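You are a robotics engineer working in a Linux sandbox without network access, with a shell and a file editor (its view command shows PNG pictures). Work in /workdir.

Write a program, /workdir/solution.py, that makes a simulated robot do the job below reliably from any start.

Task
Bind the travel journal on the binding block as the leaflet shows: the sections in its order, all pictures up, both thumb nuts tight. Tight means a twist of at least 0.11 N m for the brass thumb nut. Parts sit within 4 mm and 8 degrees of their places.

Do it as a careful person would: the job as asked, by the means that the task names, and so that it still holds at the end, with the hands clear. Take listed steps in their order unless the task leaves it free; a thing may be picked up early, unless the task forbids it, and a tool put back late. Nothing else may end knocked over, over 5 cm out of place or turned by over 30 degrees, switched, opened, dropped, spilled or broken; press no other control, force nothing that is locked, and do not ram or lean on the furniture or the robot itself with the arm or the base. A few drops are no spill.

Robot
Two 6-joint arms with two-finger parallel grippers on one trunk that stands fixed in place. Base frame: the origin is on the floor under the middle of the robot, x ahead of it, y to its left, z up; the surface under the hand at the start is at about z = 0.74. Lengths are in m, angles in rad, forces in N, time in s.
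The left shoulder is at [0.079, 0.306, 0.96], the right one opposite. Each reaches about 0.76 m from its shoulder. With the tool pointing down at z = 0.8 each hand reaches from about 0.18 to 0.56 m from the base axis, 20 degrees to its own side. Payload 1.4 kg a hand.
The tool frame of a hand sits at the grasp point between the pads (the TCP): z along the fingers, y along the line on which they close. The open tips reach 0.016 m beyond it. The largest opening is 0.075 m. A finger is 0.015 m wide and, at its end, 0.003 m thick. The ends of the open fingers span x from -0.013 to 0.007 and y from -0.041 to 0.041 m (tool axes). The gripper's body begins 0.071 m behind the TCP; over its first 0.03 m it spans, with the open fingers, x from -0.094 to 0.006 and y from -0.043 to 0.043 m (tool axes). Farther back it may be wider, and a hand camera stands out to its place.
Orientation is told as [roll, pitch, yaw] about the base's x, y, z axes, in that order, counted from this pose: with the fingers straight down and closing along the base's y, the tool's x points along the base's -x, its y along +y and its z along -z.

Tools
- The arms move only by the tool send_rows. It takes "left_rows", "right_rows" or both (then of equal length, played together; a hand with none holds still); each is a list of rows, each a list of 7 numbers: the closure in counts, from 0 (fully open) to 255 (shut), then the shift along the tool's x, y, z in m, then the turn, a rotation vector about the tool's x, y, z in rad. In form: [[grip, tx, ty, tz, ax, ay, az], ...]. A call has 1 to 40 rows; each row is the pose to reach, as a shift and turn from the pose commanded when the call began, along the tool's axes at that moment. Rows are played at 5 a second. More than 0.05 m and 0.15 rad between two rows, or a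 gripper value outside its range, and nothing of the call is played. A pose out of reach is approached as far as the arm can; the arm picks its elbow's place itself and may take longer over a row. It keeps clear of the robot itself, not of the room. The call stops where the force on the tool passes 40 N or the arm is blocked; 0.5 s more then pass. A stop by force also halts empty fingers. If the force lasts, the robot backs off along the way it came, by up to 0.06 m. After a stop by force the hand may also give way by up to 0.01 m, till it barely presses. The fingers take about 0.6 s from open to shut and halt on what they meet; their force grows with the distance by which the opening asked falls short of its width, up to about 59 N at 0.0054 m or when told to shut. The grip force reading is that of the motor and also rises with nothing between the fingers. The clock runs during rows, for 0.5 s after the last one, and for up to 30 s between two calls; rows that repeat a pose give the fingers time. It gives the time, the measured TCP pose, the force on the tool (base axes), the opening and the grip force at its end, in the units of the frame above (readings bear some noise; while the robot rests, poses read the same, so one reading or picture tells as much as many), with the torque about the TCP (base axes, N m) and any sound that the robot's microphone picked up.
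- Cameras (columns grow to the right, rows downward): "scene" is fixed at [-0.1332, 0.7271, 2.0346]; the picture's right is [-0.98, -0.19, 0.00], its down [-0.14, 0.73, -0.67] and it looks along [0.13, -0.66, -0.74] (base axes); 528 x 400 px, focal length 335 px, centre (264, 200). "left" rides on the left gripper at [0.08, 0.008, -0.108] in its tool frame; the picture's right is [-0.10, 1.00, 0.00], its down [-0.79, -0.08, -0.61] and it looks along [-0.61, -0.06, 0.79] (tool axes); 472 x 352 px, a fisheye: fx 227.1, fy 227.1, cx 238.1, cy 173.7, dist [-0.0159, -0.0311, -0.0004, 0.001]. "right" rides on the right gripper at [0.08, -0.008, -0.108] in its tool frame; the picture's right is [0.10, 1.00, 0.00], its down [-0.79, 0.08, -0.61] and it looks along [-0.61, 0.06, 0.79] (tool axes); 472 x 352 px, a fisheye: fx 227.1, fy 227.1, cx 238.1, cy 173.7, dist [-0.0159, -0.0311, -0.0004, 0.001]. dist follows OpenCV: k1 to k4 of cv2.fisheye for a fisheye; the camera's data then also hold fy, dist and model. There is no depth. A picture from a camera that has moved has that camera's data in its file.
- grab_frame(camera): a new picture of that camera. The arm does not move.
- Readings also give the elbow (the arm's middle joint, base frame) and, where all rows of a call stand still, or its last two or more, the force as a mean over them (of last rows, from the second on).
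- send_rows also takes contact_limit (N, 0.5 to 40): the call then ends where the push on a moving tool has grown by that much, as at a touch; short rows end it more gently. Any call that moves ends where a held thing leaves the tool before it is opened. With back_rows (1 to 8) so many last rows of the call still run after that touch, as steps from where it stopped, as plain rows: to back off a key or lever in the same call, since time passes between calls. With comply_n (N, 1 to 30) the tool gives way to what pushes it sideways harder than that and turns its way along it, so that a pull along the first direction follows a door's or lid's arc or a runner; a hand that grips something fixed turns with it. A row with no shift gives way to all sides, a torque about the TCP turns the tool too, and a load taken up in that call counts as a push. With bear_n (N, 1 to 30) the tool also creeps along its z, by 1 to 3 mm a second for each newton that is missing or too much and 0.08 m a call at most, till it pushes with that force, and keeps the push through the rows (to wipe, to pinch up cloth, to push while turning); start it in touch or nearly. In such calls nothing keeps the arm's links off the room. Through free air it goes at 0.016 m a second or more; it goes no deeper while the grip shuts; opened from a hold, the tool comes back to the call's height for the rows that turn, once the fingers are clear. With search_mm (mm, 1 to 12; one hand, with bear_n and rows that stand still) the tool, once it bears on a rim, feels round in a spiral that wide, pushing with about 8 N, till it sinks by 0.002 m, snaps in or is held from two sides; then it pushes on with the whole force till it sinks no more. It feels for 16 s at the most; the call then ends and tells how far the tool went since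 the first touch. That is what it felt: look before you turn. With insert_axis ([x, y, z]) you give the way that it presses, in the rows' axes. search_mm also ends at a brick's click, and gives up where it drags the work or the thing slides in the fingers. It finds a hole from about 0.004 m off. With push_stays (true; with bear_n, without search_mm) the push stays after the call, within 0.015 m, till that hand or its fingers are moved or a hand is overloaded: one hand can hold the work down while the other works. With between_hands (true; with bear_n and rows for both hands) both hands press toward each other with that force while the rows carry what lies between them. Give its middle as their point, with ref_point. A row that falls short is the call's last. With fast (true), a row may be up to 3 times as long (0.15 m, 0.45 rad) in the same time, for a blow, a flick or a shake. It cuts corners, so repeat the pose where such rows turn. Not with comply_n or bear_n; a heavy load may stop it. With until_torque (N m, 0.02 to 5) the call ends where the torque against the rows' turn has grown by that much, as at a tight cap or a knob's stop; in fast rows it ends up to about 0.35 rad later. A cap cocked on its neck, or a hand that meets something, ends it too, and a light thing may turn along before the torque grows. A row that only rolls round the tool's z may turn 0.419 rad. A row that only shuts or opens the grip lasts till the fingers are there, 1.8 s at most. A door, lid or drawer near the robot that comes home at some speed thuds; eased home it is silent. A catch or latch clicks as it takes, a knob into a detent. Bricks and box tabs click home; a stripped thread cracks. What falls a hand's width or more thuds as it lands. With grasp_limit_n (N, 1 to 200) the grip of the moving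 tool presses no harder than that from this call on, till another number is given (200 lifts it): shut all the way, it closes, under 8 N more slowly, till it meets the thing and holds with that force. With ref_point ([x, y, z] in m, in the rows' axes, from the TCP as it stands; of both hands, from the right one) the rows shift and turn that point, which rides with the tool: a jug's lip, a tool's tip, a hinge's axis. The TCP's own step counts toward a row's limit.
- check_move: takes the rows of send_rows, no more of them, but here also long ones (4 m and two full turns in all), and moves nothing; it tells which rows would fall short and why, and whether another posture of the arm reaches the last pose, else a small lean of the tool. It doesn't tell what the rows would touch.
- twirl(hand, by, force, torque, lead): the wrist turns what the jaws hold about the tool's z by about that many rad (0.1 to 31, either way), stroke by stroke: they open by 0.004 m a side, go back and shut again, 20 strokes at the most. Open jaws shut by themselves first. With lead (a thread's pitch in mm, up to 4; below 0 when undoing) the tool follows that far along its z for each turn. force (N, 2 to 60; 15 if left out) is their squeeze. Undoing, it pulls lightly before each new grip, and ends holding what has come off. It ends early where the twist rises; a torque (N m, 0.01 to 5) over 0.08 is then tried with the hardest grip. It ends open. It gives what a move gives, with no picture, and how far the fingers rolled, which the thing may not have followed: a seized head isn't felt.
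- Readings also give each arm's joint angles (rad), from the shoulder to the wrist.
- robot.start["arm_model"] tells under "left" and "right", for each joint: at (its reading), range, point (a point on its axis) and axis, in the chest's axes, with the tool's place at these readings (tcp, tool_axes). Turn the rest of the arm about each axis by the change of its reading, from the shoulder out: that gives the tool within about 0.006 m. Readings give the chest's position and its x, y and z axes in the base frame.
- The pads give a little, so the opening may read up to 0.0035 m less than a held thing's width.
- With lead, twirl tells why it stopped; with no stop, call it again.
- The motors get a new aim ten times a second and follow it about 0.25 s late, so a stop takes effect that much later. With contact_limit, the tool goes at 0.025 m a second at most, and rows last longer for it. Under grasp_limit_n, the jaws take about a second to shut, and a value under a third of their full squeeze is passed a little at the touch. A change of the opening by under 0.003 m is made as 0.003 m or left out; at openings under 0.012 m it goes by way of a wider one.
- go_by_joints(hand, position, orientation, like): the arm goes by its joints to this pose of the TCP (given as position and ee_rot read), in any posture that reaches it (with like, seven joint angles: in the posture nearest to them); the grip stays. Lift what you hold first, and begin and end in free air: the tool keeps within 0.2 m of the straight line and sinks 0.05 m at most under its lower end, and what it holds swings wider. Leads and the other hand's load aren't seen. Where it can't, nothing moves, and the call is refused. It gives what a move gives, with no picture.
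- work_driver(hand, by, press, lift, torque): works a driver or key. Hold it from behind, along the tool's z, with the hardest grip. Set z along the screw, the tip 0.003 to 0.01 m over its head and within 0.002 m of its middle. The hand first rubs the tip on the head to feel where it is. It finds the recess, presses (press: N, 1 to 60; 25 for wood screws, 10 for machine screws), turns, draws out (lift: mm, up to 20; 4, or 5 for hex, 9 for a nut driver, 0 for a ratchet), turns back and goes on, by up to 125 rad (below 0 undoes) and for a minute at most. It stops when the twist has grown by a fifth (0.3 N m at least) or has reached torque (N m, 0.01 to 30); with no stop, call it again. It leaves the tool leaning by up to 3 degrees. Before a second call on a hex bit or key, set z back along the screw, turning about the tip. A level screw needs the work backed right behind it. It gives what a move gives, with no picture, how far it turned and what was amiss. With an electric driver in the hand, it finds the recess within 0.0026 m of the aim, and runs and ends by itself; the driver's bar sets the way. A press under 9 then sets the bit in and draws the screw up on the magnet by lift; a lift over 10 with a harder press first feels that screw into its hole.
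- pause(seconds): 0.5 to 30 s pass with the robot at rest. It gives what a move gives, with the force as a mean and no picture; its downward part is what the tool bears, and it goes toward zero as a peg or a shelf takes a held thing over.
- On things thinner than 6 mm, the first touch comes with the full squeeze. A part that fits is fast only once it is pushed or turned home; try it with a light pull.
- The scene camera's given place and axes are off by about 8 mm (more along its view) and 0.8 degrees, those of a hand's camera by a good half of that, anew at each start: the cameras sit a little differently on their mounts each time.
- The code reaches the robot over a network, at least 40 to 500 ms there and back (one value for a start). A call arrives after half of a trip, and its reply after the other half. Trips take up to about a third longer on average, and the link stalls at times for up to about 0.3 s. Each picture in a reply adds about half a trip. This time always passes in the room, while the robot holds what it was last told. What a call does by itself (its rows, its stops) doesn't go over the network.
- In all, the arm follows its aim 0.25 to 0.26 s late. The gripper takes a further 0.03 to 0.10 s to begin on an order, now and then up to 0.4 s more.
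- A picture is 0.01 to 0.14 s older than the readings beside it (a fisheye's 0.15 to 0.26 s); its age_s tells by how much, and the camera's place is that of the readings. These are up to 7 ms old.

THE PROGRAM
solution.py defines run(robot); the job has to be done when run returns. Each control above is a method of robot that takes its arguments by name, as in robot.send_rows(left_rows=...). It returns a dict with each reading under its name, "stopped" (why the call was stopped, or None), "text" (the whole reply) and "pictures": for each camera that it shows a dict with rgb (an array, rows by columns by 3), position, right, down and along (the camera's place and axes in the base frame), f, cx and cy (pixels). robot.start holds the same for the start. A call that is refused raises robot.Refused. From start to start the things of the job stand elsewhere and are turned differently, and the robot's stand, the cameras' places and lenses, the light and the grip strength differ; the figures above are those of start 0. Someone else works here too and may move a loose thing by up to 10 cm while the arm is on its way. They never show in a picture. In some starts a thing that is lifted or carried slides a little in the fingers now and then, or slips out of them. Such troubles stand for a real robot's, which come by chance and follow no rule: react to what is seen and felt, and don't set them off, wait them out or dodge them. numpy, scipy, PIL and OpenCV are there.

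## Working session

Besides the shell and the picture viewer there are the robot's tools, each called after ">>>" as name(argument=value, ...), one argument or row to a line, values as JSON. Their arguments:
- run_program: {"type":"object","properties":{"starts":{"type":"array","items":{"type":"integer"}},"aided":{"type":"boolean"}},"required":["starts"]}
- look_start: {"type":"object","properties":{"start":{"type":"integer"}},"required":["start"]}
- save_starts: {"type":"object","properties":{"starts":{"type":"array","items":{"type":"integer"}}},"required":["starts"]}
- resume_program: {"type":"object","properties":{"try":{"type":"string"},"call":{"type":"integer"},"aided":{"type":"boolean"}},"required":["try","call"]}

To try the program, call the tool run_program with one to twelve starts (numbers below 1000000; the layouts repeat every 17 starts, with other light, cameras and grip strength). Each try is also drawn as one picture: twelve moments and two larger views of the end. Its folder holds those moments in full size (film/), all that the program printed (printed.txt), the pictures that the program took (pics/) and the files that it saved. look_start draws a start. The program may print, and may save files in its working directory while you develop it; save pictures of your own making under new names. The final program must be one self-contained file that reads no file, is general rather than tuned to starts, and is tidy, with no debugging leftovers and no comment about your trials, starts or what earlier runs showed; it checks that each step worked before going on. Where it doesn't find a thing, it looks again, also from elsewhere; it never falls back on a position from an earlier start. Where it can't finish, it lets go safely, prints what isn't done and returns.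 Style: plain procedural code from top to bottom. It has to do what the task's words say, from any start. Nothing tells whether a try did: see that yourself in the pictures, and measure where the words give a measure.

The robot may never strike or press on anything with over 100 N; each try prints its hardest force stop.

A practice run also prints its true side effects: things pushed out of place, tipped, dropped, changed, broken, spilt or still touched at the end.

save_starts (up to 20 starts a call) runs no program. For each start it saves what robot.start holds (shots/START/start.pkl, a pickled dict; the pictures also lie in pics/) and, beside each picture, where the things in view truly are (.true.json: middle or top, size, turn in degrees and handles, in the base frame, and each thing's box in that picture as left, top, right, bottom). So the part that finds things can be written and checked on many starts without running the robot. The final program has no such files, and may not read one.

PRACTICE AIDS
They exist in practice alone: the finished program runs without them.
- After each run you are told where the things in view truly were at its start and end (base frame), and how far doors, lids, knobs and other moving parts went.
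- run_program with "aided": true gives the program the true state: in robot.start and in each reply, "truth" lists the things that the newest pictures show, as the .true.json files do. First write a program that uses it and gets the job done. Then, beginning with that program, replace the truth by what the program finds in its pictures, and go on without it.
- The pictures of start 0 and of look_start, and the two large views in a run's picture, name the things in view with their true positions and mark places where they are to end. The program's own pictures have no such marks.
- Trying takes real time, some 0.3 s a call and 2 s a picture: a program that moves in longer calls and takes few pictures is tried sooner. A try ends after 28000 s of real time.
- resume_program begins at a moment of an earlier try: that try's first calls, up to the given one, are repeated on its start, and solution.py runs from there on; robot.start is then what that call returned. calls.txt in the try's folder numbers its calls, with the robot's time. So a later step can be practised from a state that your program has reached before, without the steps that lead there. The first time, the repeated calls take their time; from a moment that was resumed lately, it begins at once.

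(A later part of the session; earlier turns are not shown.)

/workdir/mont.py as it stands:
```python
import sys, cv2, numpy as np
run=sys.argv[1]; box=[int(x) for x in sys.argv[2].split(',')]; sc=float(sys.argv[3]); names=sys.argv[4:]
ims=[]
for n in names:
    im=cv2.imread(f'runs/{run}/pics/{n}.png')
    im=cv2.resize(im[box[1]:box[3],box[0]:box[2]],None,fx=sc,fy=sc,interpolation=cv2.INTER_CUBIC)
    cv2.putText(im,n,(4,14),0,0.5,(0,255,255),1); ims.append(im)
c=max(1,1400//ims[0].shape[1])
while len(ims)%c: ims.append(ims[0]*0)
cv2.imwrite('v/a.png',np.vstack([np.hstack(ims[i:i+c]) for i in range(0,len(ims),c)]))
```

View /workdir/v/a.png

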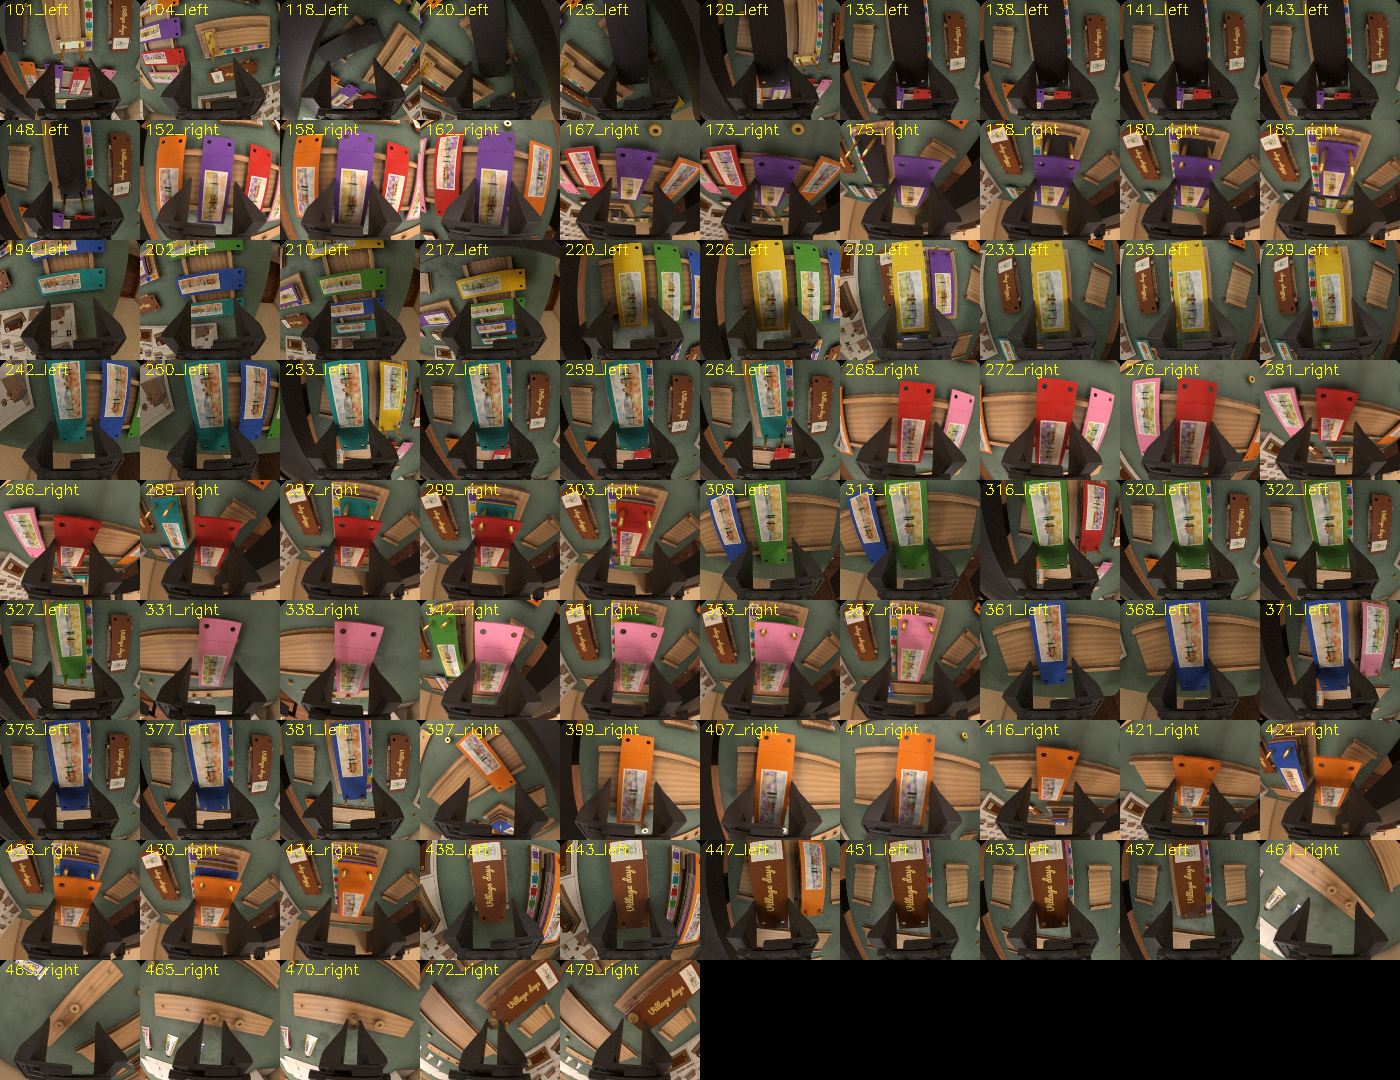

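View /workdir/v/b.png

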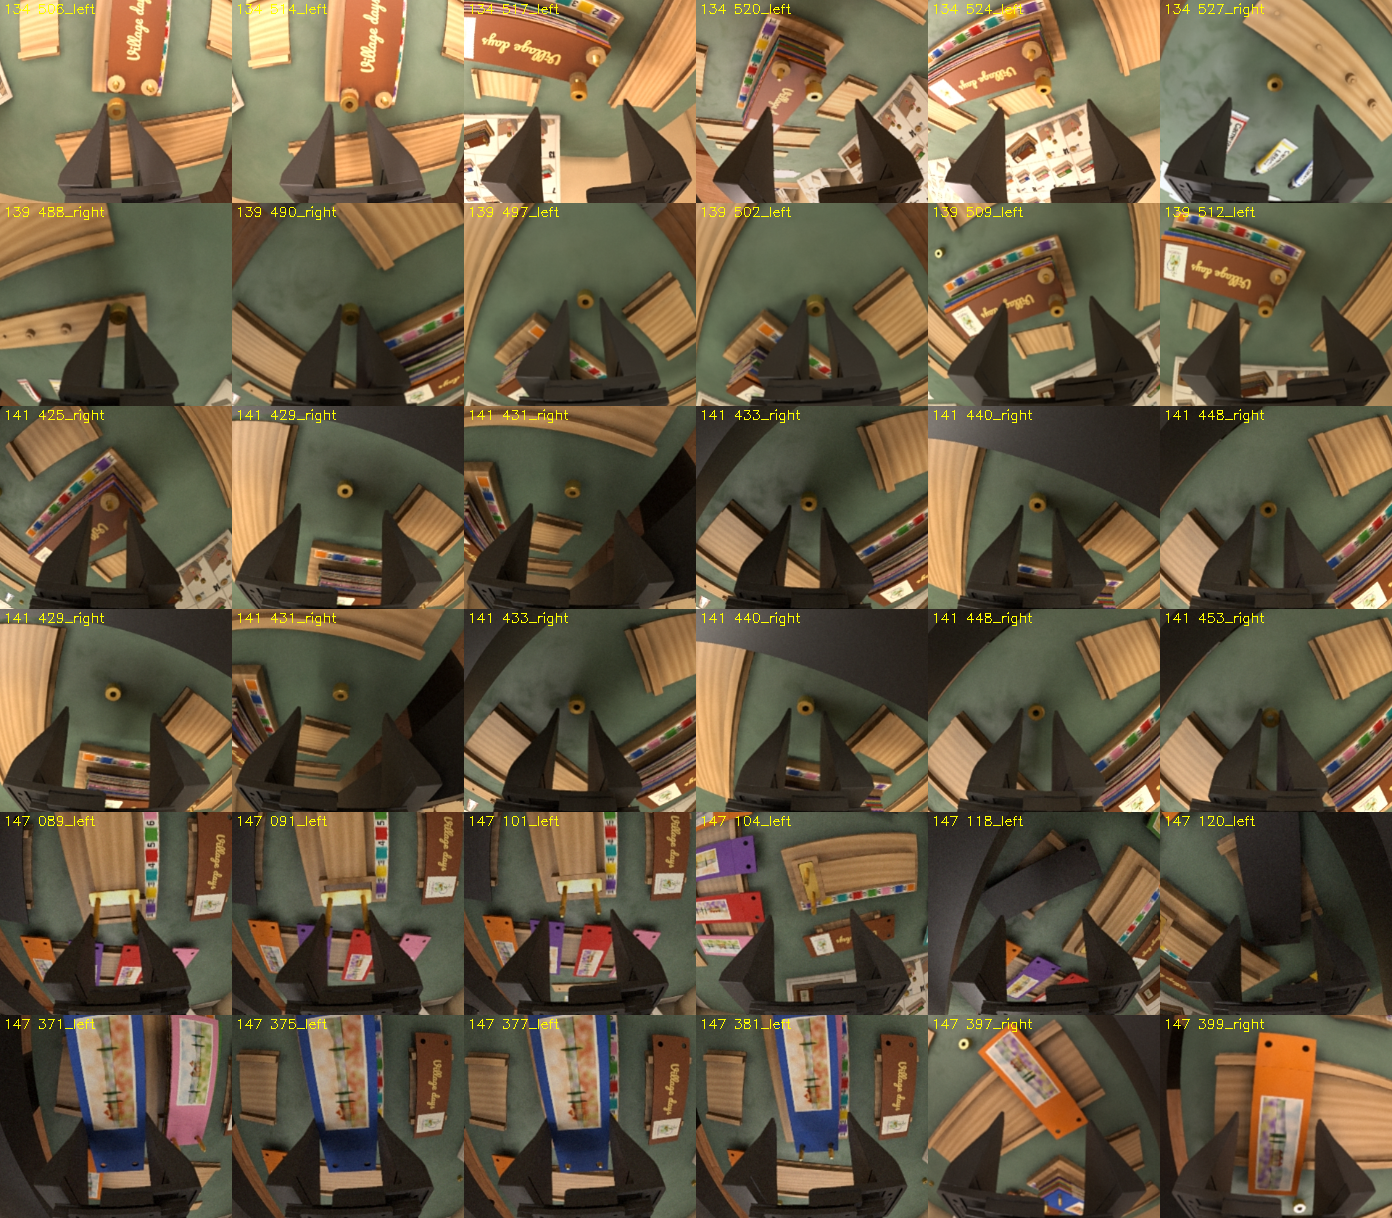

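```bash
cd /workdir && sed -n 448,462p runs/051_start139/calls.txt | tr '\n' ';'; echo; sed -n 384,400p runs/051_start141/calls.txt | tr '\n' ';'; echo; sed -n 80,90p runs/051_start147/calls.txt | tr '\n' ';'; sed -n 336,344p runs/051_start147/calls.txt | tr '\n' ';'; python mont.py 051_start139 130,50,360,230 1.5 $(ls runs/051_start139/pics | grep png | sed 's/.png//' | awk -F_ '$1>=502' | head -12); md5sum solution.py; grep -nE "pickle|truth|open\(|imwrite|imread" solution.py | head -3
```

```text
448 1066.5 s send_rows;449 1069.3 s send_rows;450 1071.4 s send_rows;451 1073.4 s send_rows;452 1073.6 s grab_frame;453 1075.6 s send_rows;454 1076.5 s go_by_joints;455 1077.4 s go_by_joints;456 1079.0 s pause;457 1080.7 s pause;458 1085.8 s send_rows;459 1085.9 s grab_frame;460 1089.2 s send_rows;461 1089.3 s grab_frame;462 1092.9 s send_rows;
384 888.2 s send_rows;385 888.3 s grab_frame;386 891.2 s send_rows;387 892.0 s go_by_joints;388 892.8 s go_by_joints;389 894.4 s pause;390 896.0 s pause;391 902.2 s send_rows;392 902.3 s grab_frame;393 905.6 s send_rows;394 906.4 s go_by_joints;395 907.2 s go_by_joints;396 908.8 s pause;397 910.4 s pause;398 916.8 s send_rows;399 916.9 s grab_frame;400 920.1 s send_rows;
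80 218.1 s grab_frame;81 219.3 s go_by_joints;82 224.9 s send_rows;83 225.1 s grab_frame;84 231.4 s send_rows;85 232.3 s go_by_joints;86 233.3 s go_by_joints;87 235.1 s pause;88 236.8 s pause;89 241.5 s send_rows;90 243.9 s send_rows;336 851.0 s grab_frame;337 852.3 s go_by_joints;338 857.9 s send_rows;339 863.4 s send_rows;340 864.4 s go_by_joints;341 865.4 s go_by_joints;342 867.1 s pause;343 868.9 s pause;344 873.0 s send_rows;55a60d4b44fb1a4ece2f4f604a0dad23  solution.py
```

View /workdir/v/a.png

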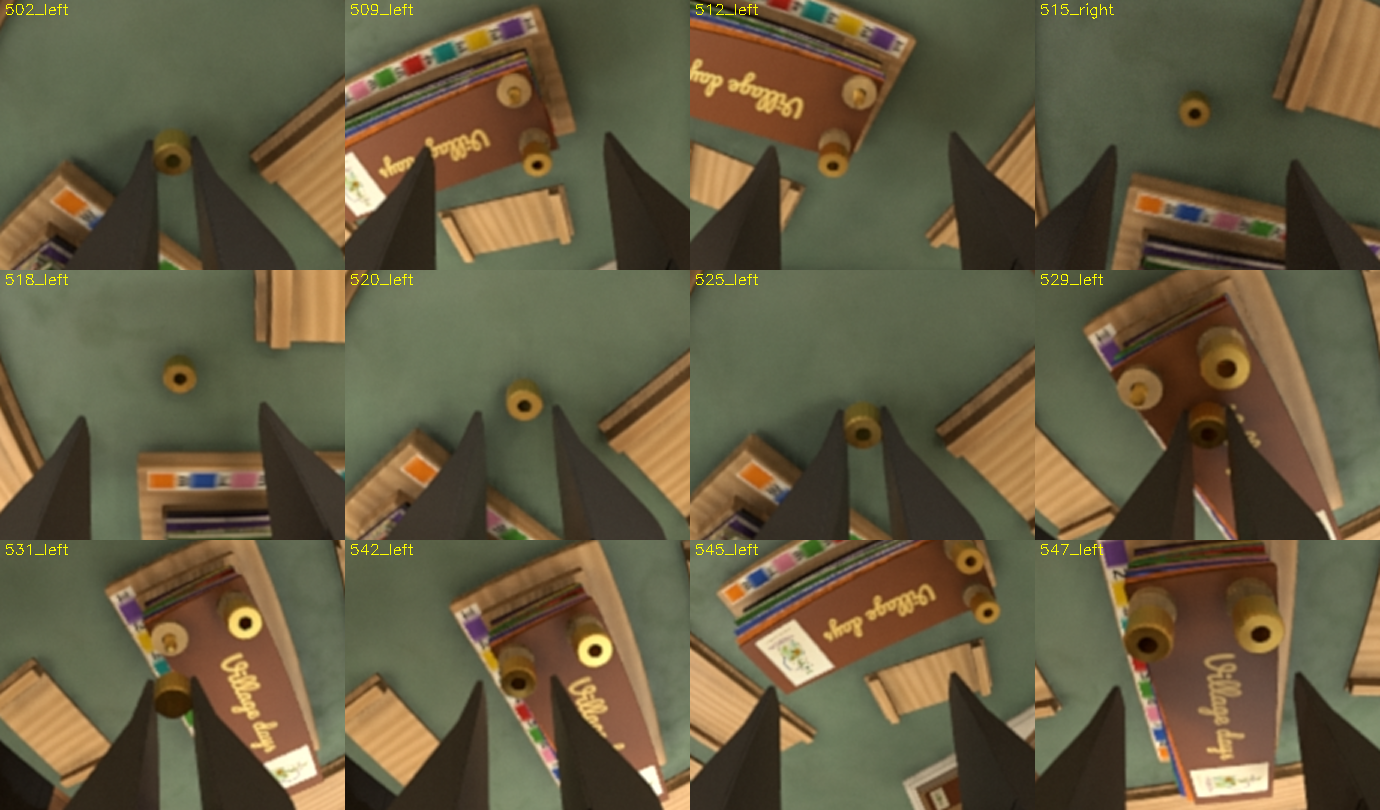

